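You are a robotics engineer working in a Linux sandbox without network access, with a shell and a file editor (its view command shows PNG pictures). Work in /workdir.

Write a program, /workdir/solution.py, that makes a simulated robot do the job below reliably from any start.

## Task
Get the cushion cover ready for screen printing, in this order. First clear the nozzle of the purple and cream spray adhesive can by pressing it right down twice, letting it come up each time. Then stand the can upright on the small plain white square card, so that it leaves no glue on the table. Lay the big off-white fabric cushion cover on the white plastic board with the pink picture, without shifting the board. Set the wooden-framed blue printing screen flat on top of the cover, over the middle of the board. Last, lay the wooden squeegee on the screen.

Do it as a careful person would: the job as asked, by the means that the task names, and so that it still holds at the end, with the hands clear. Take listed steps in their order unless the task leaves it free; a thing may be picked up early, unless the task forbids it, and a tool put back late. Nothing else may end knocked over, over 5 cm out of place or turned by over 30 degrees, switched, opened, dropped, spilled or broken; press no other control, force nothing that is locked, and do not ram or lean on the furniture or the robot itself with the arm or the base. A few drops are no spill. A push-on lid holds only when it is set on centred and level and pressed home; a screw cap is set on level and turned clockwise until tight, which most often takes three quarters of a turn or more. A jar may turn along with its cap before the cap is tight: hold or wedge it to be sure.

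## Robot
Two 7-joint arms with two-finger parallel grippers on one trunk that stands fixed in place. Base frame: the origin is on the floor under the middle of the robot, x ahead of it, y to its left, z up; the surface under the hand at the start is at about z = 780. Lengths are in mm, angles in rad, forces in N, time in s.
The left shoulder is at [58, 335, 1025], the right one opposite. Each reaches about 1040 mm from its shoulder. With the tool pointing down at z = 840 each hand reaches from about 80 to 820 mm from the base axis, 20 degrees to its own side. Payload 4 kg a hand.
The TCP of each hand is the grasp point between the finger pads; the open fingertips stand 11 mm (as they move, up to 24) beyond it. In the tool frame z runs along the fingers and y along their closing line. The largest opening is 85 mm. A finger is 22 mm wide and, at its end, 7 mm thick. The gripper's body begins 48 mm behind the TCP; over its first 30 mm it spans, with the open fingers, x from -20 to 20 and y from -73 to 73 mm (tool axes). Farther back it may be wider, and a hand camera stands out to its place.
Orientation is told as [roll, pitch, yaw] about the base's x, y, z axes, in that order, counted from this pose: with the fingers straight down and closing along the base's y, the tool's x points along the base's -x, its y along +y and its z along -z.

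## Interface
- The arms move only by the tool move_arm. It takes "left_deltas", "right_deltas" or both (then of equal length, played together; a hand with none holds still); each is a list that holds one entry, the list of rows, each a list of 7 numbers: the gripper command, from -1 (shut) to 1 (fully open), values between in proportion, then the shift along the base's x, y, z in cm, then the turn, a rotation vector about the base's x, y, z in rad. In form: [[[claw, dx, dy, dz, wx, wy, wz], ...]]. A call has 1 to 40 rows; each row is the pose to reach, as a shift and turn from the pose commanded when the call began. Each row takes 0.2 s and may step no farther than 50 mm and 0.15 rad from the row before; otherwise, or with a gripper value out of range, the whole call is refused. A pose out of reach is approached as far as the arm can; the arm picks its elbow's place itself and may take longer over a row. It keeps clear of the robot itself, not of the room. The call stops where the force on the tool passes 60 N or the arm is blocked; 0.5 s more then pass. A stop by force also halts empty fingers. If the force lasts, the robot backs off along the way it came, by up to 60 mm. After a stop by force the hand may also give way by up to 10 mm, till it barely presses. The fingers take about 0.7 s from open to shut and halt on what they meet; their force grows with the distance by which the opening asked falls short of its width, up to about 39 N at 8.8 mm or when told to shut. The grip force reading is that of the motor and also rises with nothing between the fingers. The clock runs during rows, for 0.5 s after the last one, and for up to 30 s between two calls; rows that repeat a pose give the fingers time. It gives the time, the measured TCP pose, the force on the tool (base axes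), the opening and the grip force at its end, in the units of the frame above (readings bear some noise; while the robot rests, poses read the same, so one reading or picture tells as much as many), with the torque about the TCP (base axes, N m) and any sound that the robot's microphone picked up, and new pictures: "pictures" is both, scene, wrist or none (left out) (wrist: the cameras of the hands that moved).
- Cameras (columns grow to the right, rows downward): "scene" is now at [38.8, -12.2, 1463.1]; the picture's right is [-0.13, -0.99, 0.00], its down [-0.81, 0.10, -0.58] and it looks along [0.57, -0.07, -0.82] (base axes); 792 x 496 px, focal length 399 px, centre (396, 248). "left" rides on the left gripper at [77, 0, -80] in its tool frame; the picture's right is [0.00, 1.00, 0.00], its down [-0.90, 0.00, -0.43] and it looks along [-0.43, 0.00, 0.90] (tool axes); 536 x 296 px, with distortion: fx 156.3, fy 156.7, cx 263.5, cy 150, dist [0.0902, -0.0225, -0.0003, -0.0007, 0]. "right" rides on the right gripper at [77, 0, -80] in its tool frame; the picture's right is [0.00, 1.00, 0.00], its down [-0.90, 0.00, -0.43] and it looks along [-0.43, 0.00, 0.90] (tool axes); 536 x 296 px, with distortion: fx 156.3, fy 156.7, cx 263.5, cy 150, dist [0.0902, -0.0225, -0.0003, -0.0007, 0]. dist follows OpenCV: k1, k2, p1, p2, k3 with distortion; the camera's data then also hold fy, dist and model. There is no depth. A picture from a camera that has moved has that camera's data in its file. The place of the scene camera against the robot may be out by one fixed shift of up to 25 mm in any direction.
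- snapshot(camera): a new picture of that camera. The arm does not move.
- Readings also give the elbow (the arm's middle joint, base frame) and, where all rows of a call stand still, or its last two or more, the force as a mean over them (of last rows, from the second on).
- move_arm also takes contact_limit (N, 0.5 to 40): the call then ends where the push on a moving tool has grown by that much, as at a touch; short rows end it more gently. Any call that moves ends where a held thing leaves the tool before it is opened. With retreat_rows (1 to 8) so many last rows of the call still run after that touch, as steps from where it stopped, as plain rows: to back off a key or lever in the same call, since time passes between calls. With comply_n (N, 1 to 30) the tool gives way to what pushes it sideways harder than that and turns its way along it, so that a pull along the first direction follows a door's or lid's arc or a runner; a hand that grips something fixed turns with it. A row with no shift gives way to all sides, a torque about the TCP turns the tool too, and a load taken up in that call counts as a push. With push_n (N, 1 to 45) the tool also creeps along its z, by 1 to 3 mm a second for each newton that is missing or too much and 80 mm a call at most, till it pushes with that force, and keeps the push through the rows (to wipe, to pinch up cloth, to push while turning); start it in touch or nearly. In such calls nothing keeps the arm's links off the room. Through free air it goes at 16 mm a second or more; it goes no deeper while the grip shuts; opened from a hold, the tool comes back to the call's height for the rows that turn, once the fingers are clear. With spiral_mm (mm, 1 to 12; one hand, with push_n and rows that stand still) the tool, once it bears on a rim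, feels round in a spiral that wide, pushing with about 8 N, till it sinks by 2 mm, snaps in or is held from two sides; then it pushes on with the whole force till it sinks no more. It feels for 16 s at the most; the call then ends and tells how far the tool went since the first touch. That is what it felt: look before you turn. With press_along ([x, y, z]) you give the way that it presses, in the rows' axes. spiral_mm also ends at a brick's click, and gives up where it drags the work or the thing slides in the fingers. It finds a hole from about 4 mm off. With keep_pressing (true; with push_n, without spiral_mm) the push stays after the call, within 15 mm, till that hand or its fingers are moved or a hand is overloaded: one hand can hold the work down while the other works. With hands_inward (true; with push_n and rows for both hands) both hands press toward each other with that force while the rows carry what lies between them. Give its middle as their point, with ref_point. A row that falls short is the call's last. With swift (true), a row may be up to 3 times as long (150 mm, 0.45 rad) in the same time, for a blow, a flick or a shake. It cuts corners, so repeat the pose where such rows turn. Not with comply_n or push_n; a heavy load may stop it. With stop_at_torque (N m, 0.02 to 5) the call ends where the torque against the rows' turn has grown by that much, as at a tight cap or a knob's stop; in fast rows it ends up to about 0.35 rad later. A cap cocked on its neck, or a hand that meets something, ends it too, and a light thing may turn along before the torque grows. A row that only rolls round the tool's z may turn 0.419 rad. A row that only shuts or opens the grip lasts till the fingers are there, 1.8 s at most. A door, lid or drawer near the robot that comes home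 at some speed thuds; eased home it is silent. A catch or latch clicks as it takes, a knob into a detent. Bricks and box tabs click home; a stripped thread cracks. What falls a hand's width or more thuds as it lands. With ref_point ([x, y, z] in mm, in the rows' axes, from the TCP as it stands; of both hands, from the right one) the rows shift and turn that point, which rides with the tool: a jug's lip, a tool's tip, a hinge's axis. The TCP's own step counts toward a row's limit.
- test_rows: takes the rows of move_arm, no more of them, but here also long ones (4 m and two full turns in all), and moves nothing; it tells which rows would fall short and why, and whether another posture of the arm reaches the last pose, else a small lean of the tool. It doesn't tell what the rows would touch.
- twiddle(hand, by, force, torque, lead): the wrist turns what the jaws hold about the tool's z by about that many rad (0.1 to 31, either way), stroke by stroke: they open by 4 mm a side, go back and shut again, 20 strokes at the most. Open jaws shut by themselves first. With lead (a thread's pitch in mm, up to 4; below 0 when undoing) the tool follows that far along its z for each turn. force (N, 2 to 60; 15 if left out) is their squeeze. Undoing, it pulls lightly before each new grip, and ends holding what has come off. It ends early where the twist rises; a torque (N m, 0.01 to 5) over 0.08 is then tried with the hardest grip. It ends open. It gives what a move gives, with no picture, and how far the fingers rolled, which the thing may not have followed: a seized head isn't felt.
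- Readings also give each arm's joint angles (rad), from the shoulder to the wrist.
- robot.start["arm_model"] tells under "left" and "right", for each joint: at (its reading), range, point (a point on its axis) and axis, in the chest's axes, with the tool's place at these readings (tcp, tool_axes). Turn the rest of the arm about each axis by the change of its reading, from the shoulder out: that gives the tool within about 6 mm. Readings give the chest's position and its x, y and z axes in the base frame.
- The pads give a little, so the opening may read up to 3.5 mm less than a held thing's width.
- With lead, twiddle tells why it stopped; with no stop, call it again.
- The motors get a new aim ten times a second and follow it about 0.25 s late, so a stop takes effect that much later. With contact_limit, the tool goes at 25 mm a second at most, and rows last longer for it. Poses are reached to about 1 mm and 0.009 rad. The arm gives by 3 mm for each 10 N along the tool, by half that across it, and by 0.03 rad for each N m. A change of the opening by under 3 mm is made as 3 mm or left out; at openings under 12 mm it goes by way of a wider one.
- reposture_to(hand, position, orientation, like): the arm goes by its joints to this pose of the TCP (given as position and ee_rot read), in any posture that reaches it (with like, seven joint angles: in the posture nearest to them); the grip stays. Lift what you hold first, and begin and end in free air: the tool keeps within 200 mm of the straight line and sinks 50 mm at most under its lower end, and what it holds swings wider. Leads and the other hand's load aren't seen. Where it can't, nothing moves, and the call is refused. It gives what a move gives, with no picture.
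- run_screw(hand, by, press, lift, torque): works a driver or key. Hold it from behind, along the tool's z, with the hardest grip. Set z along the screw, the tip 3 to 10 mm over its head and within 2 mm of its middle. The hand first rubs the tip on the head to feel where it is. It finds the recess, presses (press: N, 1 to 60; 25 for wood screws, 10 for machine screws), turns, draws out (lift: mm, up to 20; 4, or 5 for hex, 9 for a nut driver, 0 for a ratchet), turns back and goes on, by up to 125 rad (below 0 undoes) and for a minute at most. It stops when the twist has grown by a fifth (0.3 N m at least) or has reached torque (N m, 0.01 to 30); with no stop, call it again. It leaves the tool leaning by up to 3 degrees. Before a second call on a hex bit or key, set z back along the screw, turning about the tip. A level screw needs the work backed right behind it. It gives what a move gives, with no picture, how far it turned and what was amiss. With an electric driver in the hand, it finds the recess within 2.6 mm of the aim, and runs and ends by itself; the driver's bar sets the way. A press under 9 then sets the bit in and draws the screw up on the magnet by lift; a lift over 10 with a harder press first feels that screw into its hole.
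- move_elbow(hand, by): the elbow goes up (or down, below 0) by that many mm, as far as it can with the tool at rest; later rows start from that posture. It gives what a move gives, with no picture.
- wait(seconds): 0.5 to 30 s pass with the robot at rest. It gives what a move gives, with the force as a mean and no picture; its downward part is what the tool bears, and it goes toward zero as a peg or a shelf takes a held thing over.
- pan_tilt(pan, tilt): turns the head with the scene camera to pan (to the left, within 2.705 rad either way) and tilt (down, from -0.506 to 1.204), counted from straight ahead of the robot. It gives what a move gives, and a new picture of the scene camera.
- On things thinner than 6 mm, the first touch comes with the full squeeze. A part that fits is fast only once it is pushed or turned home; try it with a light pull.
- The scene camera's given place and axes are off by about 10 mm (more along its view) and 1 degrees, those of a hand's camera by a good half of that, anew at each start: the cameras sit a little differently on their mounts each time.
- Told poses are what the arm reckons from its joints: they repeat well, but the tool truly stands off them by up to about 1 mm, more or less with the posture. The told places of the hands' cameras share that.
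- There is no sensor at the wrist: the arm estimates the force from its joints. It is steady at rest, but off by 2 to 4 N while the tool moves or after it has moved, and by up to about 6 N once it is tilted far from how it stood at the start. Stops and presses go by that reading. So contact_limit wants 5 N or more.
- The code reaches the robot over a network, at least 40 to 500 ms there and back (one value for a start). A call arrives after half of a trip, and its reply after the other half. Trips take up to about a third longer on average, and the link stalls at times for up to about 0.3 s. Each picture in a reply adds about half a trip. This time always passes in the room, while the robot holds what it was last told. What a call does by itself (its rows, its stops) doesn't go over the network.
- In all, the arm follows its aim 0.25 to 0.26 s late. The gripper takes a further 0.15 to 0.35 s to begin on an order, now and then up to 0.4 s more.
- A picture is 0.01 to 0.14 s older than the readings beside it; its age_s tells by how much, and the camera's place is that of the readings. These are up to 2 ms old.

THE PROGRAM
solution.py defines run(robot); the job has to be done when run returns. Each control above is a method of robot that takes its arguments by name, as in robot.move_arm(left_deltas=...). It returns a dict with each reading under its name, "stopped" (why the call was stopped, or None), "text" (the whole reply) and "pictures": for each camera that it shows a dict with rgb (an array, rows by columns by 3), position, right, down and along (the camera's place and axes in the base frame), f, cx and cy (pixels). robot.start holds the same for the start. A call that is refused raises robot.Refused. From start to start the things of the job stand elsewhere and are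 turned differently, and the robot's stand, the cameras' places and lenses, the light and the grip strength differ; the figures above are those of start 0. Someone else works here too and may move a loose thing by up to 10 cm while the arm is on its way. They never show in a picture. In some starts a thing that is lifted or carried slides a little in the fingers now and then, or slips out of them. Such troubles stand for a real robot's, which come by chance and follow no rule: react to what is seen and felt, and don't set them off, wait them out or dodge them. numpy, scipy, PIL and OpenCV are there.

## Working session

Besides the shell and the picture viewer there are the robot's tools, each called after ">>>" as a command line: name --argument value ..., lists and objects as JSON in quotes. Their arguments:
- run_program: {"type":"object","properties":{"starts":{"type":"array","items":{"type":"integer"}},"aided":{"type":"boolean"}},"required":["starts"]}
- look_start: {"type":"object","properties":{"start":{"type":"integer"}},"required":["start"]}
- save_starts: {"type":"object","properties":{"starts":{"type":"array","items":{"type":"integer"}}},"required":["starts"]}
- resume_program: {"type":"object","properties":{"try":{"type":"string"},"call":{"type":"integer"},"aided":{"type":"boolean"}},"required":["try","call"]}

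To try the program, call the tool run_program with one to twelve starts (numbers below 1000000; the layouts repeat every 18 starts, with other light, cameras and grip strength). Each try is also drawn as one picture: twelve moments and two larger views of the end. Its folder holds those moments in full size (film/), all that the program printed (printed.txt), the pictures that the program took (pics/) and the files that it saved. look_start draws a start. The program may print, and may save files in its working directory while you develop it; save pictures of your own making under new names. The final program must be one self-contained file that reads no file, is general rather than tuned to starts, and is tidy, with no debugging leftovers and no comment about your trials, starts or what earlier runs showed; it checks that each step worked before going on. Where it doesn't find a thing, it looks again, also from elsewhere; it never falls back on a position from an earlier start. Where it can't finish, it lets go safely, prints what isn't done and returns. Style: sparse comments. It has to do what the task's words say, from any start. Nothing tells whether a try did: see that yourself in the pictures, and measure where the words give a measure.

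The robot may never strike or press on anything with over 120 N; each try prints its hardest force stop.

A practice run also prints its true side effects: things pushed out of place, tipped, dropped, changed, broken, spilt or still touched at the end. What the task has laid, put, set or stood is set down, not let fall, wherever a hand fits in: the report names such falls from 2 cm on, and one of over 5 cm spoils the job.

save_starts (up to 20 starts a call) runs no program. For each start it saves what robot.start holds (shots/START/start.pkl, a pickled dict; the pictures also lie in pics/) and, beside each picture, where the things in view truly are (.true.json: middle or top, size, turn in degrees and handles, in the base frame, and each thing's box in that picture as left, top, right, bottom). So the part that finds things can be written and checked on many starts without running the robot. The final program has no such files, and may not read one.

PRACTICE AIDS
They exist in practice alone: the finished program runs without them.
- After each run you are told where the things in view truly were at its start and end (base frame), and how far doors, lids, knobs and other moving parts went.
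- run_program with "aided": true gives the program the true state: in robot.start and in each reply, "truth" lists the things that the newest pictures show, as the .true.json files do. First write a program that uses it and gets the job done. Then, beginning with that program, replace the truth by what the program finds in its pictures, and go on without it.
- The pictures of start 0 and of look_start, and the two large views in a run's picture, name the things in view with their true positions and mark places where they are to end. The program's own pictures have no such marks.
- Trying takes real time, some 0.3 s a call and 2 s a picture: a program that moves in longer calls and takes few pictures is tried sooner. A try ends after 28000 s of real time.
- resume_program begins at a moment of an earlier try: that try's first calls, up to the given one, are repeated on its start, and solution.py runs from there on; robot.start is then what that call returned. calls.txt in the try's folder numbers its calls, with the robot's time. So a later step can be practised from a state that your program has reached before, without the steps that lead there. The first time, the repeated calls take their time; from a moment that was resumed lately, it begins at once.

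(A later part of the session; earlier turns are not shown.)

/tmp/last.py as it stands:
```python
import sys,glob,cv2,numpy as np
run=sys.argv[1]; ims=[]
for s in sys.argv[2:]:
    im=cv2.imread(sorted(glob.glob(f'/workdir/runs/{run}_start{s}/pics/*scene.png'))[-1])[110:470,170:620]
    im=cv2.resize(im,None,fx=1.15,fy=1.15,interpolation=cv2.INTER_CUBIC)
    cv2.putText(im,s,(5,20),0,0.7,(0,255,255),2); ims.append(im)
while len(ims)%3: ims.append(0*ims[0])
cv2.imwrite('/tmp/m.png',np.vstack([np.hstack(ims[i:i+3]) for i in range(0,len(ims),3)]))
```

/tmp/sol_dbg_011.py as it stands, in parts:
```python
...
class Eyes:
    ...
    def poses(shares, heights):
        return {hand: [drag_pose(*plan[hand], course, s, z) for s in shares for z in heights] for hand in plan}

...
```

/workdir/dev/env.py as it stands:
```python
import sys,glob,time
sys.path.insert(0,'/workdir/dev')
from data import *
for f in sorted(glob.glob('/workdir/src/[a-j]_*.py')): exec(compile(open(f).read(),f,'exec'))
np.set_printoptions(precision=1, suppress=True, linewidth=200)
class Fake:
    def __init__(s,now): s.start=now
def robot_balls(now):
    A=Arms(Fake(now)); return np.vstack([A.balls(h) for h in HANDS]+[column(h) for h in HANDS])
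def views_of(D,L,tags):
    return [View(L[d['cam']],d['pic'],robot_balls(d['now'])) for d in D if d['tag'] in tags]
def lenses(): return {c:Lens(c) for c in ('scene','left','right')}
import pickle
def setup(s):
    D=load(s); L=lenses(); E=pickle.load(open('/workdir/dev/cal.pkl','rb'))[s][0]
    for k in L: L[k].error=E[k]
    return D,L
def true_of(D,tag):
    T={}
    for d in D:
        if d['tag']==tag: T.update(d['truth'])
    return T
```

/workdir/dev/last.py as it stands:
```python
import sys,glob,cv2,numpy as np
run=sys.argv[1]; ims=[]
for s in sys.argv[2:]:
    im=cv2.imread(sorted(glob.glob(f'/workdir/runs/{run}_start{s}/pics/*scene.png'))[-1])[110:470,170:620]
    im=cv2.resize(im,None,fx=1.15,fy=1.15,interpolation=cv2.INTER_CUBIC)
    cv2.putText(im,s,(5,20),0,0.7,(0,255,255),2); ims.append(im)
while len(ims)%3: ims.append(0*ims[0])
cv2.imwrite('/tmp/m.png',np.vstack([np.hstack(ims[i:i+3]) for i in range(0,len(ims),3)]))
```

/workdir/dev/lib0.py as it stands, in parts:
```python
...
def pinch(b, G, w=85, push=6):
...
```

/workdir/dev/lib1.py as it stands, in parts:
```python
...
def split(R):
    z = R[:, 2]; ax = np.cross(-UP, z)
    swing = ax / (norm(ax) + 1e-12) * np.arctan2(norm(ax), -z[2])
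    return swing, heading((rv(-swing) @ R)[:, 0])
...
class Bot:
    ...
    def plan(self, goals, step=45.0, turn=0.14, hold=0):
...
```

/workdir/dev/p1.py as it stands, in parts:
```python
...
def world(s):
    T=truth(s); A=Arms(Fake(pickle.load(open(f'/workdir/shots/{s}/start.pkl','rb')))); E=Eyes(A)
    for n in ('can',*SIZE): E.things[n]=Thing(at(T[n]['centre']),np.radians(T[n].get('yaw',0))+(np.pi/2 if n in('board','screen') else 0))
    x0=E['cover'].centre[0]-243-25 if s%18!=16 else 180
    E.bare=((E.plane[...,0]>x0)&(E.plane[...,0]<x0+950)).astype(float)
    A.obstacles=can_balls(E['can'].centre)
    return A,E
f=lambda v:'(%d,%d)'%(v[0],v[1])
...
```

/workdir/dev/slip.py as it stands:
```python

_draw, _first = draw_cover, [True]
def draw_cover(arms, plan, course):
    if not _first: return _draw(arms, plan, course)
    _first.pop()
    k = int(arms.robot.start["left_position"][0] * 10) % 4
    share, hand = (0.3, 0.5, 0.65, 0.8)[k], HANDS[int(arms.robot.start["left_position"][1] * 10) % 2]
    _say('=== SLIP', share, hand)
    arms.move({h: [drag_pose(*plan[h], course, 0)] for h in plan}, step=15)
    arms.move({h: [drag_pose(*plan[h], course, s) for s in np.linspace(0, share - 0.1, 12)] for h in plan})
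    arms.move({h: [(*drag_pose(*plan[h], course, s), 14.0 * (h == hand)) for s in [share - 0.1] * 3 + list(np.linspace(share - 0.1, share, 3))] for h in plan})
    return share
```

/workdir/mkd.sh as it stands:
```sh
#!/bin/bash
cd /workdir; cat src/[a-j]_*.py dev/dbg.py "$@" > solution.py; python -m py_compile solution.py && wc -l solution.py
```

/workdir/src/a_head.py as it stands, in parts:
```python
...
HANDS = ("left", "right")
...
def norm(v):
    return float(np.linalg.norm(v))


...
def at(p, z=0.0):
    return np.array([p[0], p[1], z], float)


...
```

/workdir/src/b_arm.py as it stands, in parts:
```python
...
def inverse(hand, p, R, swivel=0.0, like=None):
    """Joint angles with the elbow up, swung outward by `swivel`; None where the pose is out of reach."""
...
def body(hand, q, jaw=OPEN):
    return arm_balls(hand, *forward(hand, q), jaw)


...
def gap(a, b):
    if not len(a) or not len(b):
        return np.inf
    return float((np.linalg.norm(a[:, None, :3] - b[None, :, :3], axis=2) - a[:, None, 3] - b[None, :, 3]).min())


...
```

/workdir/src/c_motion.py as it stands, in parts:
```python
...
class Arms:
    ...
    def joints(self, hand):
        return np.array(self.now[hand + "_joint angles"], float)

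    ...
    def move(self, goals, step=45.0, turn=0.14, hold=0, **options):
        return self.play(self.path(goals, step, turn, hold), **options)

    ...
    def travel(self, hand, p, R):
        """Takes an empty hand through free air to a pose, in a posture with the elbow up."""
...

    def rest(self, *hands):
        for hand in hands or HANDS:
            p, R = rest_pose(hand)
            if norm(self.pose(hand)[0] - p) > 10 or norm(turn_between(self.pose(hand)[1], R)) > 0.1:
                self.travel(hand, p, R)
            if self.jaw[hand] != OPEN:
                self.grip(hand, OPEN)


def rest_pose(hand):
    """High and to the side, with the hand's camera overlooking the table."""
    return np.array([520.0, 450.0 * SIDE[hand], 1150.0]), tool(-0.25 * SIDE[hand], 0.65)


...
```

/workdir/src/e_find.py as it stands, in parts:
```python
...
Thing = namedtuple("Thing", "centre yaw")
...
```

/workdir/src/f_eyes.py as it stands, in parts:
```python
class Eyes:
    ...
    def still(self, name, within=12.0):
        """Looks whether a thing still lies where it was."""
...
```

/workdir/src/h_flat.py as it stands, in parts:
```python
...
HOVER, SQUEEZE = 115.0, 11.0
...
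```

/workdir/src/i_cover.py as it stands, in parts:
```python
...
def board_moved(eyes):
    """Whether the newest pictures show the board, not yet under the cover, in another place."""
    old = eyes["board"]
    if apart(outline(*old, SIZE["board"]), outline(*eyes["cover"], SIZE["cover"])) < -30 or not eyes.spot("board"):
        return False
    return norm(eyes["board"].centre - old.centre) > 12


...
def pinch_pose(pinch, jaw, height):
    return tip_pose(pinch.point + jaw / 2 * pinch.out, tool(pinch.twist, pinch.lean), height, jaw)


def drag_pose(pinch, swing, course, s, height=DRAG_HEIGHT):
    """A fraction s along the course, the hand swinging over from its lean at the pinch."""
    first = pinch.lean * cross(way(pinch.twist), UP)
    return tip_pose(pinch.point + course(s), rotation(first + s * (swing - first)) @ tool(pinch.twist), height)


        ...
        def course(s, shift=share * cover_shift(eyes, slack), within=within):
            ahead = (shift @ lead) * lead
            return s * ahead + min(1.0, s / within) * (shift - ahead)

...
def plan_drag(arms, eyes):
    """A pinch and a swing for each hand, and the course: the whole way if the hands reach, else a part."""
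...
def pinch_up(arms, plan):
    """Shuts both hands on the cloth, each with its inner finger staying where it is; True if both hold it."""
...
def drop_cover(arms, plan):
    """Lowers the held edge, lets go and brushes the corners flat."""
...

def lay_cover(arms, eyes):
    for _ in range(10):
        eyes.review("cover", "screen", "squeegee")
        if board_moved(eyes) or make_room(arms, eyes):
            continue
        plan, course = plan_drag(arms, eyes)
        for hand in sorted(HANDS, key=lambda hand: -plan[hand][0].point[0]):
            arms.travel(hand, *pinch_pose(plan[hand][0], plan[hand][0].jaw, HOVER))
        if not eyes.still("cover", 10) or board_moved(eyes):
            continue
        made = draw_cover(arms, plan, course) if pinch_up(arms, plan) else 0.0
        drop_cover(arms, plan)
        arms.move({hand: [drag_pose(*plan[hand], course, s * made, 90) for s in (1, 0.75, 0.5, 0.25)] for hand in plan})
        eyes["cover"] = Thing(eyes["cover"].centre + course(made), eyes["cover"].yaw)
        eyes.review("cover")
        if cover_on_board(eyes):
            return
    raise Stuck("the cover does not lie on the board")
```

```bash
cd /workdir && grep -h "draw_cover" runs/01[1-6]*/trace.txt | awk '{print $4}' | sort | uniq -c; for s in 3 13 10; do echo == $s; sed -n '/=== SLIP/,$p' runs/020_start$s/trace.txt | grep -v -E "search|swing|spot s" | head -42 | cut -c1-200 | sed 's/el1[0-9]* //g'; done
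```

```text
      1 0.26
     41 1.00
== 3
189 === SLIP 0.8 left
190   play 3 l[ 631. -304.  843.] F[ 0. -0. -1.] w3.1 r[ 233. -307.  850.] F[0. 0. 1.] w4.0 err 8 2   g26
194   play 12 l[568.  46. 844.] F[-0. -0. -0.] w3.1 r[158.  41. 850.] F[ 2. -2.  2.] w4.0 err 8 1   g26
195   play 6 l[570.  97. 843.] F[1. 1. 0.] w14.1 r[156.  89. 851.] F[-1.  0.  1.] w4.0 err 8 1   g3
197   play 4 l[567.  97. 807.] F[ 0.  1. -0.] w14.1 r[157.  89. 818.] F[-1. -1.  4.] w4.0 err 8 1   g4
200   play 8 l[592. 121. 879.] F[-0. -1.  0.] w30.0 r[132. 115. 888.] F[0. 0. 2.] w30.0 err 7 1   g0
203   play 10 l[ 608. -203.  889.] F[ 0.  0. -0.] w30.0 r[ 205. -206.  897.] F[ 0. -0.  1.] w30.0 err 8 1   g0
210   play 3 l[ 520.  449. 1150.] F[ 1.  1. -1.] w84.8 err 0   g0
216   play 3 r[ 520. -450. 1150.] F[ 1. -1.  2.] w84.8 err 0   g0
216 spot cover -> (345,-125,-6) 
216 spot cover -> (345,-125,-6) 
216 plan_drag  -> ({l:((left [172.  92.   0.] [-1.  1.  0.] 69.00 3.78 -0.18) [0. 0. 0.]) r:((right [575.  79.   0.] [1. 1. 0.] 69.00 -0.86 0.00) [0. 0. 0.])} ) 27s
262 spot cover -> (350,-101,-3) 
278 spot cover -> (344,-125,-6) 
278 plan_drag  -> ({l:((left [171.  91.   0.] [-1.  1.  0.] 69.00 3.79 -0.18) [0. 0. 0.]) r:((right [575.  78.   0.] [1. 1. 0.] 69.00 -0.86 0.00) [0. 0. 0.])} ) 24s
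319 spot cover -> (350,-100,-3) 
335 spot cover -> (344,-125,-6) 
335 plan_drag  -> ({l:((left [171.  92.   0.] [-1.  1.  0.] 69.00 3.79 -0.18) [0. 0. 0.]) r:((right [575.  78.   0.] [1. 1. 0.] 69.00 -0.86 0.00) [0. 0. 0.])} ) 19s
372 spot cover -> (350,-101,-3) 
388 spot cover -> (345,-125,-6) 
388 plan_drag  -> ({l:((left [171.  92.   0.] [-1.  1.  0.] 69.00 3.79 -0.18) [0. 0. 0.]) r:((right [576.  78.   0.] [1. 1. 0.] 69.00 -0.86 0.00) [0. 0. 0.])} ) 22s
426 spot cover -> (350,-102,-4) 
443 spot cover -> (344,-125,-6) 
443 plan_drag  -> ({l:((left [171.  91.   0.] [-1.  1.  0.] 69.00 3.79 -0.18) [0. 0. 0.]) r:((right [575.  78.   0.] [1. 1. 0.] 69.00 -0.86 0.00) [0. 0. 0.])} ) 17s
476 spot cover -> (350,-102,-3) 
493 spot cover -> (345,-125,-6) 
493 plan_drag  -> ({l:((left [171.  92.   0.] [-1.  1.  0.] 69.00 3.79 -0.18) [0. 0. 0.]) r:((right [576.  78.   0.] [1. 1. 0.] 69.00 -0.86 0.00) [0. 0. 0.])} ) 21s
530 spot cover -> (350,-102,-3) 
547 spot cover -> (344,-125,-6) 
547 plan_drag  -> ({l:((left [171.  92.   0.] [-1.  1.  0.] 69.00 3.79 -0.18) [0. 0. 0.]) r:((right [575.  79.   0.] [1. 1. 0.] 69.00 -0.86 0.00) [0. 0. 0.])} ) 17s
580 spot cover -> (350,-102,-3) 
596 spot cover -> (344,-125,-6) 
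596 plan_drag  -> ({l:((left [171.  91.   0.] [-1.  1.  0.] 69.00 3.79 -0.18) [0. 0. 0.]) r:((right [575.  78.   0.] [1. 1. 0.] 69.00 -0.86 0.00) [0. 0. 0.])} ) 19s
631 spot cover -> (351,-90,-3) 
634   play 6 l[ 135.  108. 1042.] F[ 1. -2. -0.] w84.8 err 1   g0
635   play 6 r[601. 100. 970.] F[ 1. -1.  1.] w84.8 err 71 STOP short  g0
650 spot cover -> (345,-125,-6) 
650 plan_drag  -> ({l:((left [170.  92.   0.] [-1.  1.  0.] 69.00 3.79 -0.18) [0. 0. 0.]) r:((right [576.  78.   0.] [1. 1. 0.] 69.00 -0.86 0.00) [0. 0. 0.])} ) 13s
679 spot cover -> (351,-91,-3) 
696 spot cover -> (344,-125,-6) 
696 plan_drag  -> ({l:((left [170.  91.   0.] [-1.  1.  0.] 69.00 3.79 -0.18) [0. 0. 0.]) r:((right [575.  78.   0.] [1. 1. 0.] 69.00 -0.86 0.00) [0. 0. 0.])} ) 13s
726 spot cover -> (350,-102,-3) 
== 13
219 === SLIP 0.8 left
220   play 3 l[ 732. -107.  844.] F[-1.  3. -2.] w2.3 r[ 319. -116.  846.] F[0. 1. 0.] w2.3 err 7 3   g31
224   play 12 l[740. 200. 844.] F[-1.  3.  0.] w2.3 r[325. 190. 852.] F[-0.  1.  0.] w2.3 err 8 1   g31
226   play 6 l[741. 245. 844.] F[-1.  1. -1.] w14.5 r[325. 237. 853.] F[ 0.  1. -0.] w2.3 err 7 1   g31
229   play 4 l[738. 245. 810.] F[ 0.  2. -0.] w14.5 r[326. 237. 819.] F[1. 2. 1.] w2.3 err 7 1   g31
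231   play 8 l[763. 270. 880.] F[-1.  1. -2.] w30.4 r[324. 236. 890.] F[ 0.  2. -0.] w30.4 err 8 1   g0
234   play 7 l[735. -17. 890.] F[-2.  3. -1.] w30.4 r[323. -27. 896.] F[ 1. -0. -0.] w30.4 err 8 2   g0
241   play 3 l[ 520.  450. 1150.] F[-0.  2. -2.] w85.3 err 1   g0
248   play 3 r[ 520. -450. 1150.] F[ 2.  2. -1.] w84.7 err 1   g0
248 spot cover -> (520,26,-6) 
248 spot cover -> (520,26,-6) 
248 plan_drag  -> ({l:((left [733. 246.   0.] [1. 1. 0.] 69.00 -0.79 0.54) [0. 0. 0.]) r:((right [345. 257.   0.] [-1.  1.  0.] 69.00 0.62 0.36) [0. 0. 0.])} ) 28s
290 spot cover -> (520,38,-6) 
303 spot cover -> (520,26,-6) 
303 plan_drag  -> ({l:((left [734. 246.   0.] [1. 1. 0.] 69.00 -0.80 0.54) [ 0. -0.  0.]) r:((right [345. 257.   0.] [-1.  1.  0.] 69.00 0.62 0.36) [0. 0. 0.])} ) 28s
344 spot cover -> (521,38,-7) 
356 spot cover -> (520,26,-6) 
356 plan_drag  -> ({l:((left [735. 246.   0.] [1. 1. 0.] 69.00 -0.80 0.54) [ 0. -0.  0.]) r:((right [344. 256.   0.] [-1.  1.  0.] 69.00 0.62 0.36) [0. 0. 0.])} ) 26s
395 spot cover -> (520,38,-6) 
407 spot cover -> (520,26,-6) 
407 plan_drag  -> ({l:((left [733. 246.   0.] [1. 1. 0.] 69.00 -0.79 0.54) [0. 0. 0.]) r:((right [345. 257.   0.] [-1.  1.  0.] 69.00 0.62 0.36) [0. 0. 0.])} ) 25s
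445 spot cover -> (519,38,-6) 
457 spot cover -> (520,26,-6) 
457 plan_drag  -> ({l:((left [734. 246.   0.] [1. 1. 0.] 69.00 -0.80 0.54) [ 0. -0.  0.]) r:((right [344. 256.   0.] [-1.  1.  0.] 69.00 0.62 0.36) [0. 0. 0.])} ) 27s
497 spot cover -> (521,37,-6) 
509 spot cover -> (520,26,-6) 
509 plan_drag  -> ({l:((left [733. 246.   0.] [1. 1. 0.] 69.00 -0.79 0.54) [0. 0. 0.]) r:((right [345. 257.   0.] [-1.  1.  0.] 69.00 0.62 0.36) [0. 0. 0.])} ) 26s
548 spot cover -> (517,39,-5) 
560 spot cover -> (520,26,-6) 
560 plan_drag  -> ({l:((left [735. 246.   0.] [1. 1. 0.] 69.00 -0.80 0.54) [ 0. -0.  0.]) r:((right [345. 256.   0.] [-1.  1.  0.] 69.00 0.62 0.36) [0. 0. 0.])} ) 23s
596 spot cover -> (515,40,-4) 
608 spot cover -> (520,26,-6) 
608 plan_drag  -> ({l:((left [735. 246.   0.] [1. 1. 0.] 69.00 -0.80 0.54) [ 0. -0.  0.]) r:((right [345. 257.   0.] [-1.  1.  0.] 69.00 0.62 0.36) [0. 0. 0.])} ) 19s
640 spot cover -> (514,40,-3) 
644   play 6 l[ 722.  309. 1032.] F[-1.  4. -1.] w85.3 err 1   g0
646   play 6 r[ 294.  264. 1038.] F[ 1. -0. -1.] w84.7 err 0   g0
655 spot cover -> (520,26,-6) 
655 plan_drag  -> ({l:((left [736. 246.   0.] [1. 1. 0.] 69.00 -0.81 0.54) [ 0. -0.  0.]) r:((right [345. 256.   0.] [-1.  1.  0.] 69.00 0.62 0.36) [0. 0. 0.])} ) 23s
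690 spot cover -> (522,38,-7) 
702 spot cover -> (520,26,-6) 
702 plan_drag  -> ({l:((left [734. 246.   0.] [1. 1. 0.] 69.00 -0.79 0.54) [0. 0. 0.]) r:((right [344. 256.   0.] [-1.  1.  0.] 69.00 0.62 0.36) [0. 0. 0.])} ) 15s
730 spot cover -> (520,38,-6) 
== 10
189 === SLIP 0.65 right
191   play 3 l[ 639. -162.  846.] F[ 1. -0.  0.] w2.4 r[ 225. -164.  848.] F[ 0. -1.  0.] w2.0 err 5 2   g34
194   play 12 l[572.  90. 846.] F[-0. -1.  1.] w2.4 r[159.  86. 851.] F[-1.  1.  0.] w2.0 err 5 1   g34
196   play 6 l[572. 136. 845.] F[-1. -0.  2.] w2.4 r[159. 133. 852.] F[ 0.  1. -2.] w14.0 err 6 1   g34
197   play 4 l[570. 135. 809.] F[-0. -0.  2.] w2.4 r[160. 133. 819.] F[-2.  2. -1.] w14.0 err 6 1   g34
200   play 8 l[595. 160. 880.] F[ 0.  1. -1.] w30.4 r[134. 157. 890.] F[ 0.  0. -1.] w30.0 err 6 1   g0
202   play 7 l[619. -88. 891.] F[-0.  0.  0.] w30.4 r[206. -89. 896.] F[1. 2. 0.] w30.0 err 5 0   g0
211   play 3 l[ 520.  450. 1150.] F[-1.  1.  1.] w85.3 err 0   g0
218   play 3 r[ 520. -450. 1150.] F[-1.  1.  1.] w85.3 err 0   g0
218 spot cover -> (380,-83,4) 
218 spot cover -> (380,-83,4) 
218 plan_drag  -> ({l:((left [232. 108.   0.] [-1.  1.  0.] 59.00 3.99 -0.18) [0. 0. 0.]) r:((right [562. 132.   0.] [1. 1. 0.] 69.00 2.52 -0.54) [1. 0. 0.])} ) 55s
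262   play 17 l[ 436.  362. 1087.] F[-0. -0.  2.] w85.3 err 371 STOP short  g0
263   play 6 r[575. 165. 916.] F[-3.  0.  2.] w85.3 err 125 STOP short  g0
272 spot cover -> (380,-83,4) 
272 plan_drag  -> ({l:((left [232. 108.   0.] [-1.  1.  0.] 59.00 0.85 0.00) [-0.  0.  0.]) r:((right [561. 132.   0.] [1. 1. 0.] 69.00 -0.61 0.36) [ 0. -0.  0.])} ) 45s
321 spot cover -> (377,3,3) 
341 spot cover -> (380,-83,4) 
341 plan_drag  -> ({l:((left [232. 108.   0.] [-1.  1.  0.] 59.00 3.99 -0.18) [0. 0. 0.]) r:((right [562. 132.   0.] [1. 1. 0.] 69.00 2.52 -0.54) [1. 0. 0.])} ) 46s
386   play 17 l[207. 124. 916.] F[-0. -1. -0.] w85.3 err 1   g0
386 spot cover -> (377,7,3) 
392   play 20 l[ 215.  119. 1052.] F[-1. -2. -0.] w85.3 err 461 STOP short  g0
395   play 6 r[552. 179. 983.] F[-0. -1.  1.] w85.3 err 53 STOP short  g0
410 spot cover -> (380,-83,4) 
410 plan_drag  -> ({l:((left [232. 108.   0.] [-1.  1.  0.] 59.00 3.99 -0.18) [0. 0. 0.]) r:((right [562. 132.   0.] [1. 1. 0.] 69.00 2.51 -0.54) [1. 0. 0.])} ) 51s
455   play 17 l[ 436.  362. 1087.] F[-1. -0.  1.] w85.3 err 372 STOP short  g0
456   play 6 r[574. 165. 916.] F[ 1.  0. -0.] w85.3 err 124 STOP short  g0
464 spot cover -> (380,-83,4) 
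464 plan_drag  -> ({l:((left [232. 108.   0.] [-1.  1.  0.] 59.00 3.99 -0.18) [0. 0. 0.]) r:((right [562. 132.   0.] [1. 1. 0.] 69.00 2.51 -0.54) [1. 0. 0.])} ) 47s
507   play 17 l[ 437.  363. 1087.] F[-1.  1.  1.] w85.3 err 373 STOP short  g0
508   play 6 r[576. 165. 916.] F[-1.  0. -1.] w85.3 err 124 STOP short  g0
```

```bash
cd /workdir && python dev/last.py 020 3 13 10 4 16 2
```

```text
(no output)
```

View /tmp/m.png

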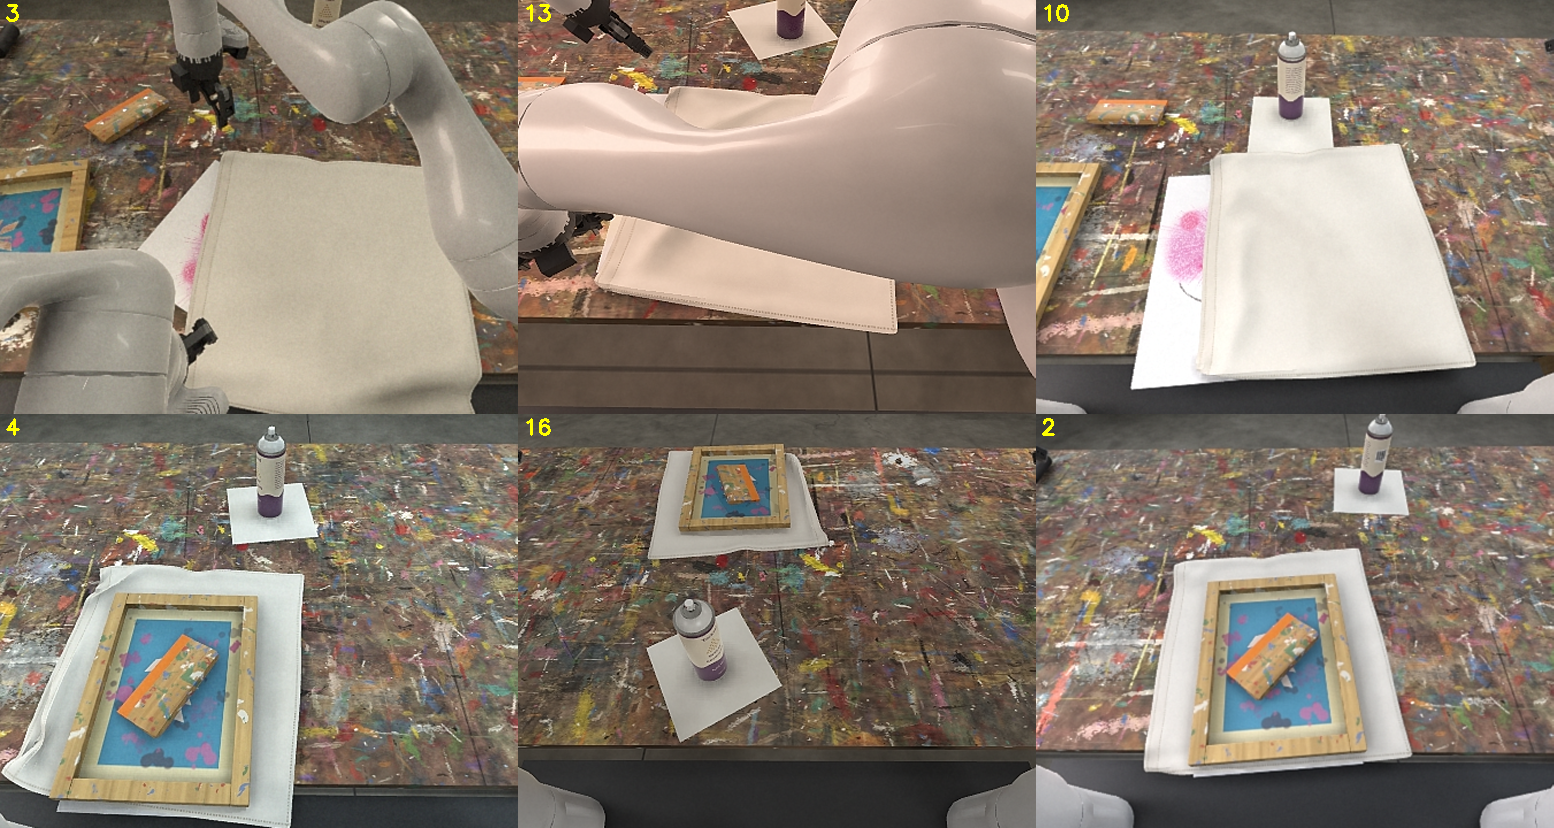

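```bash
cd /workdir && cat dev/p1.py | head -50; cat > dev/p4.py <<'E'
import sys; sys.argv=sys.argv[:1]
exec(open('/workdir/dev/p1.py').read().split('\nfor s in')[0])
def show(A,E):
    t=time.process_time()
    try: plan,course=plan_drag(A,E)
    except Stuck as e: return print('STUCK',e)
    P={h:pinch_pose(plan[h][0],plan[h][0].jaw,HOVER) for h in HANDS}
    rooms=[gap(*[body(h,inverse(h,*f(h))) for h in HANDS]) for f in (lambda h:P[h],lambda h:pinch_pose(plan[h][0],60,2),lambda h:drag_pose(*plan[h],course,1))]
    print(' '.join(f'{h[0]}{plan[h][0].point[:2].round()} t{plan[h][0].twist:.1f} l{plan[h][0].lean:.1f} s{norm(plan[h][1]):.1f}' for h in HANDS),np.round(rooms),course(1).round(),'%.0fs'%(time.process_time()-t),flush=True)
for s,c,can in ((10,(380,-83,4),(742,-24)),(3,(345,-125,-6),(971,-170)),(13,(520,26,-6),(973,-30))):
    A,E=world(s); E['cover']=Thing(at(c),np.radians(c[2])); E['can']=Thing(at(can),0); show(A,E)
E
OMP_NUM_THREADS=1 python dev/p4.py; grep -h -A3 "swing RAISED" runs/020_start10/trace.txt | head -8 | cut -c1-250
```

```text
exec(open('/workdir/dev/env.py').read())
import json
def truth(s):
    T={}
    for c in ('scene','left','right'):
        for t in json.load(open(f'/workdir/shots/{s}/pics/000_{c}.true.json'))['things']: T.setdefault(t['name'].split()[-1],t)
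    return T
def world(s):
    T=truth(s); A=Arms(Fake(pickle.load(open(f'/workdir/shots/{s}/start.pkl','rb')))); E=Eyes(A)
    for n in ('can',*SIZE): E.things[n]=Thing(at(T[n]['centre']),np.radians(T[n].get('yaw',0))+(np.pi/2 if n in('board','screen') else 0))
    x0=E['cover'].centre[0]-243-25 if s%18!=16 else 180
    E.bare=((E.plane[...,0]>x0)&(E.plane[...,0]<x0+950)).astype(float)
    A.obstacles=can_balls(E['can'].centre)
    return A,E
f=lambda v:'(%d,%d)'%(v[0],v[1])
def G(g): return f'{g.hand[0]}{g.point} t{g.twist:.1f} l{g.lean:.1f}'
if __name__=='__main__':
  for s in map(int,sys.argv[1:]):
    A,E=world(s); o=[]; t=time.time()
    try:
        h,a=plan_press(E['can'].centre); o.append(f'press {h[0]} {a:.1f}')
        h,a,off,b=plan_stand(A,E); o.append(f'stand {h[0]} {a:.1f} {f(off)} {b:.1f}')
        E.things['can']=Thing(E['card'].centre+off,0); A.obstacles=can_balls(E['can'].centre)
        for n in ('screen','squeegee'):
            if in_the_way(E,n,E[n])>0:
                g,goal=plan_move(A,E,n,parking_places(E,n),set()); o.append(f'park {n[:3]} {G(g)} {f(goal.centre-E[n].centre)}'); E.things[n]=goal
        t1=time.time()
        plan,course=plan_drag(A,E); t1=time.time()-t1
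        for h,(p,sw) in plan.items(): o.append(f'{h[0]}:{f(p.point-E["cover"].centre)} o{np.degrees(heading(p.out)):.0f} j{p.jaw:.0f} t{np.degrees(wrap(p.twist)):.0f} l{p.lean:.1f}>{norm(sw):.1f}@{np.degrees(heading(cross(UP,sw))):.0f}')
        o.append(f'off {f(E["cover"].centre+course(1)-E["board"].centre)} {f(course(.25))} {t1:.0f}s')
        E.things['cover']=Thing(E['cover'].centre+course(1),0)
        g,goal=plan_move(A,E,'screen',turns_to(E['screen'],E['board'],E["board"].centre,8),set()); o.append(f'scr {G(g)} turn {np.degrees(goal.yaw-E["screen"].yaw):.0f} mis {np.degrees(wrap(goal.yaw-E["board"].yaw,np.pi)):.0f}'); E.things['screen']=goal
        g,goal=plan_move(A,E,'squeegee',turns_to(E['squeegee'],E['screen'],E['screen'].centre,0),set()); o.append(f'sq {G(g)} turn {np.degrees(goal.yaw-E["squeegee"].yaw):.0f}')
    except Stuck as e: o.append('STUCK '+str(e))
    print(s,f'{time.time()-t:.0f}s',' | '.join(o),flush=True)
l[577. 134.] t-0.7 l0.2 s0.0 r[155. 105.] t0.9 l-0.2 s0.3 [23. 34. 41.] [ -1. 180.   0.] 14s
l[192.  82.] t-0.1 l-0.4 s0.3 r[577.  55.] t-0.9 l0.0 s0.3 [102. 115. 141.] [ 42. 118.   0.] 15s
l[752. 206.] t-0.9 l0.5 s0.2 r[331. 250.] t0.7 l0.4 s0.5 [24. 36. 39.] [ 18. 109.   0.] 13s
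256   swing RAISED left [ 386.  180. 1038.] Refused('it found no way there; nothing moved')
258   swing l[ 518.  453. 1191.] F[-0.  0.  1.] w85.3 el1445 dq0.14 by0.13 in1.5 
258   swing RAISED left [ 393.  181. 1057.] Refused('it found no way there; nothing moved')
259   swing l[ 520.  450. 1150.] F[-0.  0.  1.] w85.3 el1445 dq0.14 by0.14 in1.3 
259   swing RAISED left [ 396.  183. 1000.] Refused('it found no way there; nothing moved')
260   swing l[ 520.  450. 1150.] F[-0.  1.  1.] w85.3 el1445 dq0.14 by0.14 in1.1 
260   swing RAISED left [ 396.  183. 1000.] Refused('it found no way there; nothing moved')
262   play 17 l[ 436.  362. 1087.] F[-0. -0.  2.] w85.3 el1440 err 371 STOP short  g0
```

```bash
cd /workdir && python - <<'E'
def sub(f,a,b):
    s=open(f).read(); assert s.count(a)==1,(f,a,s.count(a)); open(f,'w').write(s.replace(a,b))
sub('src/c_motion.py','''    def rest(self, *hands):
        for hand in hands or HANDS:
''','''    def in_turn(self, poses):
        """The hands in the order in which their ways to these poses keep clearest of the other arm."""
        def room(order):
            first, second = (ways[hand] for hand in order)
            return min(60, *(gap(balls, second[0]) for balls in first), *(gap(balls, first[-1]) for balls in second))

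        ways = {hand: [body(hand, q) for q in np.linspace(self.joints(hand), inverse(hand, *pose), 8)]
                for hand, pose in poses.items()}
        return max(itertools.permutations(poses), key=room)

    def rest(self, *hands):
        for hand in hands or self.in_turn({hand: rest_pose(hand) for hand in HANDS}):
''')
sub('src/i_cover.py','''def lay_cover(arms, eyes):
    for _ in range(10):
''','''def lay_cover(arms, eyes):
    doubted = None
    for _ in range(10):
''')
sub('src/i_cover.py','''        plan, course = plan_drag(arms, eyes)
        for hand in sorted(HANDS, key=lambda hand: -plan[hand][0].point[0]):
            arms.travel(hand, *pinch_pose(plan[hand][0], plan[hand][0].jaw, HOVER))
        if not eyes.still("cover", 10) or board_moved(eyes):
            continue
        made = draw_cover(arms, plan, course) if pinch_up(arms, plan) else 0.0
        drop_cover(arms, plan)
        arms.move({hand: [drag_pose(*plan[hand], course, s * made, 90) for s in (1, 0.75, 0.5, 0.25)] for hand in plan})
        eyes["cover"] = Thing(eyes["cover"].centre + course(made), eyes["cover"].yaw)
''','''        cover, (plan, course) = eyes["cover"], plan_drag(arms, eyes)
        hover = {pinch.hand: pinch_pose(pinch, pinch.jaw, HOVER) for pinch, _ in sorted(plan.values(), key=lambda p: -p[0].point[0])}
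        for hand in arms.in_turn(hover):
            arms.travel(hand, *hover[hand])
        # The arms hide much of the cover: a doubt that the free view did not bear out is not raised again.
        confirmed = doubted and norm(doubted.centre - cover.centre) < 6
        if not confirmed and (not eyes.still("cover", 10) or board_moved(eyes)):
            doubted = cover
            continue
        made = draw_cover(arms, plan, course) if pinch_up(arms, plan) else 0.0
        drop_cover(arms, plan)
        arms.move({hand: [drag_pose(*plan[hand], course, s * made, 90) for s in (1, 0.75, 0.5, 0.25)] for hand in plan})
        eyes["cover"] = Thing(cover.centre + course(made), cover.yaw)
''')
E
sed -i 's/k = int(arms.robot.start\["left_position"\]\[0\] \* 10) % 4/k = int(arms.robot.start["left_position"][0] * 10) % 4/' dev/slip.py; ./mkd.sh dev/slip.py
```

```text
1562 solution.py
```

>>> run_program --starts '[3,13,10,0,7,8]'

```text
start 3: the program ran to its end; ended at 397 s after 261 calls; force stops 0; side effects: none; picture: runs/021_start3/film.png
truly, at the start (base frame, mm): spray nozzle middle [750.0, 95.0, 1009.0], slid to -0.0 (shut 0.0, open 3.0); spray adhesive can middle [750.0, 95.0, 888.0], turned -80.0 degrees; test card middle [993.0, -157.0, 781.0], turned -12.0 degrees; calico cushion cover middle [433.0, -514.0, 781.0], its own corners [[676.0, -753.0, 782.0], [677.0, -283.0, 781.0], [190.0, -283.0, 782.0], [189.0, -750.0, 782.0]], 100% lying open; plastic board middle [353.0, -7.0, 781.0], turned 149.0 degrees; printing screen middle [374.0, 494.0, 791.0], turned -171.0 degrees; squeegee middle [640.0, 194.0, 791.0], turned 90.0 degrees
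truly, at the end (base frame, mm): spray nozzle middle [971.0, -171.0, 1010.0], slid to -0.0 (shut 0.0, open 3.0); spray adhesive can middle [971.0, -171.0, 890.0], turned -103.0 degrees; test card middle [993.0, -157.0, 781.0], turned -12.0 degrees; calico cushion cover middle [385.0, -8.0, 782.0], its own corners [[606.0, -267.0, 783.0], [640.0, 194.0, 782.0], [183.0, 238.0, 781.0], [126.0, -218.0, 761.0]], 100% lying open; plastic board middle [353.0, -7.0, 781.0], turned 149.0 degrees; printing screen middle [354.0, -4.0, 795.0], turned 149.0 degrees; squeegee middle [357.0, -3.0, 796.0], turned 135.0 degrees
truly, parts that move: spray nozzle slides from 0 (shut) to 3 (open) mm: -0 at the start, -0 to -0 on the way, -0 at the end

start 13: the program ran to its end; ended at 648 s after 309 calls; force stops 0; side effects: none; picture: runs/021_start13/film.png
truly, at the start (base frame, mm): spray nozzle middle [803.0, 121.0, 1009.0], slid to -0.0 (shut 0.0, open 3.0); spray adhesive can middle [803.0, 121.0, 888.0], turned 6.0 degrees; test card middle [1007.0, -10.0, 781.0], turned -156.0 degrees; calico cushion cover middle [533.0, -314.0, 781.0], its own corners [[776.0, -553.0, 782.0], [777.0, -83.0, 781.0], [291.0, -83.0, 782.0], [289.0, -550.0, 782.0]], 100% lying open; plastic board middle [546.0, 134.0, 781.0], turned 90.0 degrees; printing screen middle [467.0, 519.0, 791.0], turned -172.0 degrees; squeegee middle [740.0, 394.0, 791.0], turned 90.0 degrees
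truly, at the end (base frame, mm): spray nozzle middle [973.0, -29.0, 1010.0], slid to -0.0 (shut 0.0, open 3.0); spray adhesive can middle [973.0, -29.0, 890.0], turned -9.0 degrees; test card middle [1007.0, -10.0, 781.0], turned -156.0 degrees; calico cushion cover middle [527.0, 123.0, 783.0], its own corners [[733.0, -131.0, 807.0], [786.0, 302.0, 791.0], [341.0, 378.0, 783.0], [259.0, -68.0, 797.0]], 96% lying open; plastic board middle [567.0, 127.0, 781.0], turned 85.0 degrees; printing screen middle [543.0, 133.0, 795.0], turned -105.0 degrees; squeegee middle [543.0, 132.0, 796.0], turned 90.0 degrees; masking tape roll middle [543.0, -629.0, 803.0], turned 110.0 degrees
truly, parts that move: spray nozzle slides from 0 (shut) to 3 (open) mm: -0 at the start, -0 to -0 on the way, -0 at the end

start 10: the program ran to its end; ended at 347 s after 206 calls; force stops 0; side effects: none; picture: runs/021_start10/film.png
truly, at the start (base frame, mm): spray nozzle middle [920.0, 75.0, 1009.0], slid to -0.0 (shut 0.0, open 3.0); spray adhesive can middle [920.0, 75.0, 888.0], turned 165.0 degrees; test card middle [698.0, -25.0, 781.0], turned 0.0 degrees; calico cushion cover middle [433.0, -364.0, 781.0], its own corners [[676.0, -603.0, 782.0], [677.0, -133.0, 781.0], [190.0, -133.0, 781.0], [189.0, -600.0, 782.0]], 100% lying open; plastic board middle [336.0, 96.0, 781.0], turned 94.0 degrees; printing screen middle [396.0, 434.0, 791.0], turned 90.0 degrees; squeegee middle [640.0, 344.0, 791.0], turned 90.0 degrees
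truly, at the end (base frame, mm): spray nozzle middle [743.0, -25.0, 1010.0], slid to -0.0 (shut 0.0, open 3.0); spray adhesive can middle [743.0, -25.0, 890.0], turned 153.0 degrees; test card middle [698.0, -25.0, 781.0], turned -1.0 degrees; calico cushion cover middle [370.0, 98.0, 782.0], its own corners [[624.0, -128.0, 783.0], [586.0, 337.0, 781.0], [142.0, 311.0, 758.0], [139.0, -147.0, 773.0]], 100% lying open; plastic board middle [336.0, 96.0, 781.0], turned 94.0 degrees; printing screen middle [338.0, 97.0, 795.0], turned 94.0 degrees; squeegee middle [340.0, 95.0, 796.0], turned 95.0 degrees; masking tape roll middle [443.0, -679.0, 803.0], turned 110.0 degrees
truly, parts that move: spray nozzle slides from 0 (shut) to 3 (open) mm: -0 at the start, -0 to -0 on the way, -0 at the end

start 0: the program ran to its end; ended at 388 s after 222 calls; force stops 0; side effects: none; picture: runs/021_start0/film.png
truly, at the start (base frame, mm): spray nozzle middle [784.0, 55.0, 1009.0], slid to -0.0 (shut 0.0, open 3.0); spray adhesive can middle [784.0, 55.0, 888.0], turned -113.0 degrees; test card middle [983.0, -60.0, 781.0], turned 106.0 degrees; calico cushion cover middle [483.0, -464.0, 781.0], its own corners [[726.0, -703.0, 782.0], [727.0, -233.0, 781.0], [240.0, -233.0, 782.0], [239.0, -700.0, 782.0]], 100% lying open; plastic board middle [446.0, -48.0, 781.0], turned -101.0 degrees; printing screen middle [399.0, 346.0, 791.0], turned -1.0 degrees; squeegee middle [690.0, 244.0, 791.0], turned 90.0 degrees
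truly, at the end (base frame, mm): spray nozzle middle [961.0, -71.0, 1010.0], slid to -0.0 (shut 0.0, open 3.0); spray adhesive can middle [961.0, -71.0, 890.0], turned -126.0 degrees; test card middle [983.0, -60.0, 781.0], turned 106.0 degrees; calico cushion cover middle [442.0, -47.0, 782.0], its own corners [[661.0, -306.0, 782.0], [695.0, 159.0, 793.0], [232.0, 204.0, 790.0], [189.0, -257.0, 751.0]], 100% lying open; printing screen middle [445.0, -48.0, 795.0], turned 79.0 degrees; squeegee middle [445.0, -49.0, 796.0], turned 94.0 degrees
truly, parts that move: spray nozzle slides from 0 (shut) to 3 (open) mm: -0 at the start, -0 to -0 on the way, -0 at the end

start 7: the program ran to its end; ended at 417 s after 224 calls; force stops 0; side effects: none; picture: runs/021_start7/film.png
truly, at the start (base frame, mm): spray nozzle middle [768.0, 181.0, 1009.0], slid to -0.0 (shut 0.0, open 3.0); spray adhesive can middle [768.0, 181.0, 888.0], turned 19.0 degrees; test card middle [943.0, 56.0, 781.0], turned -1.0 degrees; calico cushion cover middle [483.0, -314.0, 781.0], its own corners [[726.0, -553.0, 782.0], [727.0, -83.0, 781.0], [241.0, -83.0, 782.0], [239.0, -550.0, 782.0]], 100% lying open; plastic board middle [496.0, 134.0, 781.0], turned 90.0 degrees; printing screen middle [378.0, 553.0, 791.0], turned 25.0 degrees; squeegee middle [690.0, 394.0, 791.0], turned 90.0 degrees
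truly, at the end (base frame, mm): spray nozzle middle [945.0, 56.0, 1010.0], slid to -0.0 (shut 0.0, open 3.0); spray adhesive can middle [945.0, 56.0, 890.0], turned 31.0 degrees; test card middle [943.0, 56.0, 781.0], turned -1.0 degrees; calico cushion cover middle [481.0, 134.0, 783.0], its own corners [[693.0, -129.0, 781.0], [717.0, 335.0, 782.0], [288.0, 386.0, 792.0], [210.0, -65.0, 785.0]], 99% lying open; printing screen middle [495.0, 132.0, 795.0], turned -90.0 degrees; squeegee middle [497.0, 132.0, 796.0], turned 120.0 degrees; masking tape roll middle [493.0, -629.0, 803.0], turned 110.0 degrees
truly, parts that move: spray nozzle slides from 0 (shut) to 3 (open) mm: -0 at the start, -0 to -0 on the way, -0 at the end

start 8: the program ran to its end; ended at 339 s after 199 calls; force stops 0; side effects: none; picture: runs/021_start8/film.png
truly, at the start (base frame, mm): spray nozzle middle [751.0, 1.0, 1009.0], slid to -0.0 (shut 0.0, open 3.0); spray adhesive can middle [751.0, 1.0, 888.0], turned 90.0 degrees; test card middle [850.0, -409.0, 781.0], turned -12.0 degrees; calico cushion cover middle [433.0, -414.0, 781.0], its own corners [[676.0, -653.0, 782.0], [677.0, -183.0, 781.0], [190.0, -183.0, 782.0], [189.0, -650.0, 782.0]], 100% lying open; plastic board middle [481.0, 14.0, 781.0], turned 91.0 degrees; printing screen middle [371.0, 547.0, 791.0], turned -84.0 degrees; squeegee middle [640.0, 294.0, 791.0], turned 90.0 degrees
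truly, at the end (base frame, mm): spray nozzle middle [852.0, -409.0, 1010.0], slid to -0.0 (shut 0.0, open 3.0); spray adhesive can middle [852.0, -409.0, 890.0], turned 58.0 degrees; test card middle [850.0, -409.0, 781.0], turned -12.0 degrees; calico cushion cover middle [466.0, 23.0, 782.0], its own corners [[684.0, -238.0, 782.0], [727.0, 229.0, 783.0], [269.0, 268.0, 796.0], [200.0, -186.0, 783.0]], 100% lying open; printing screen middle [481.0, 12.0, 795.0], turned -89.0 degrees; squeegee middle [483.0, 10.0, 796.0], turned 91.0 degrees
truly, parts that move: spray nozzle slides from 0 (shut) to 3 (open) mm: -0 at the start, -0 to -0 on the way, -0 at the end
```

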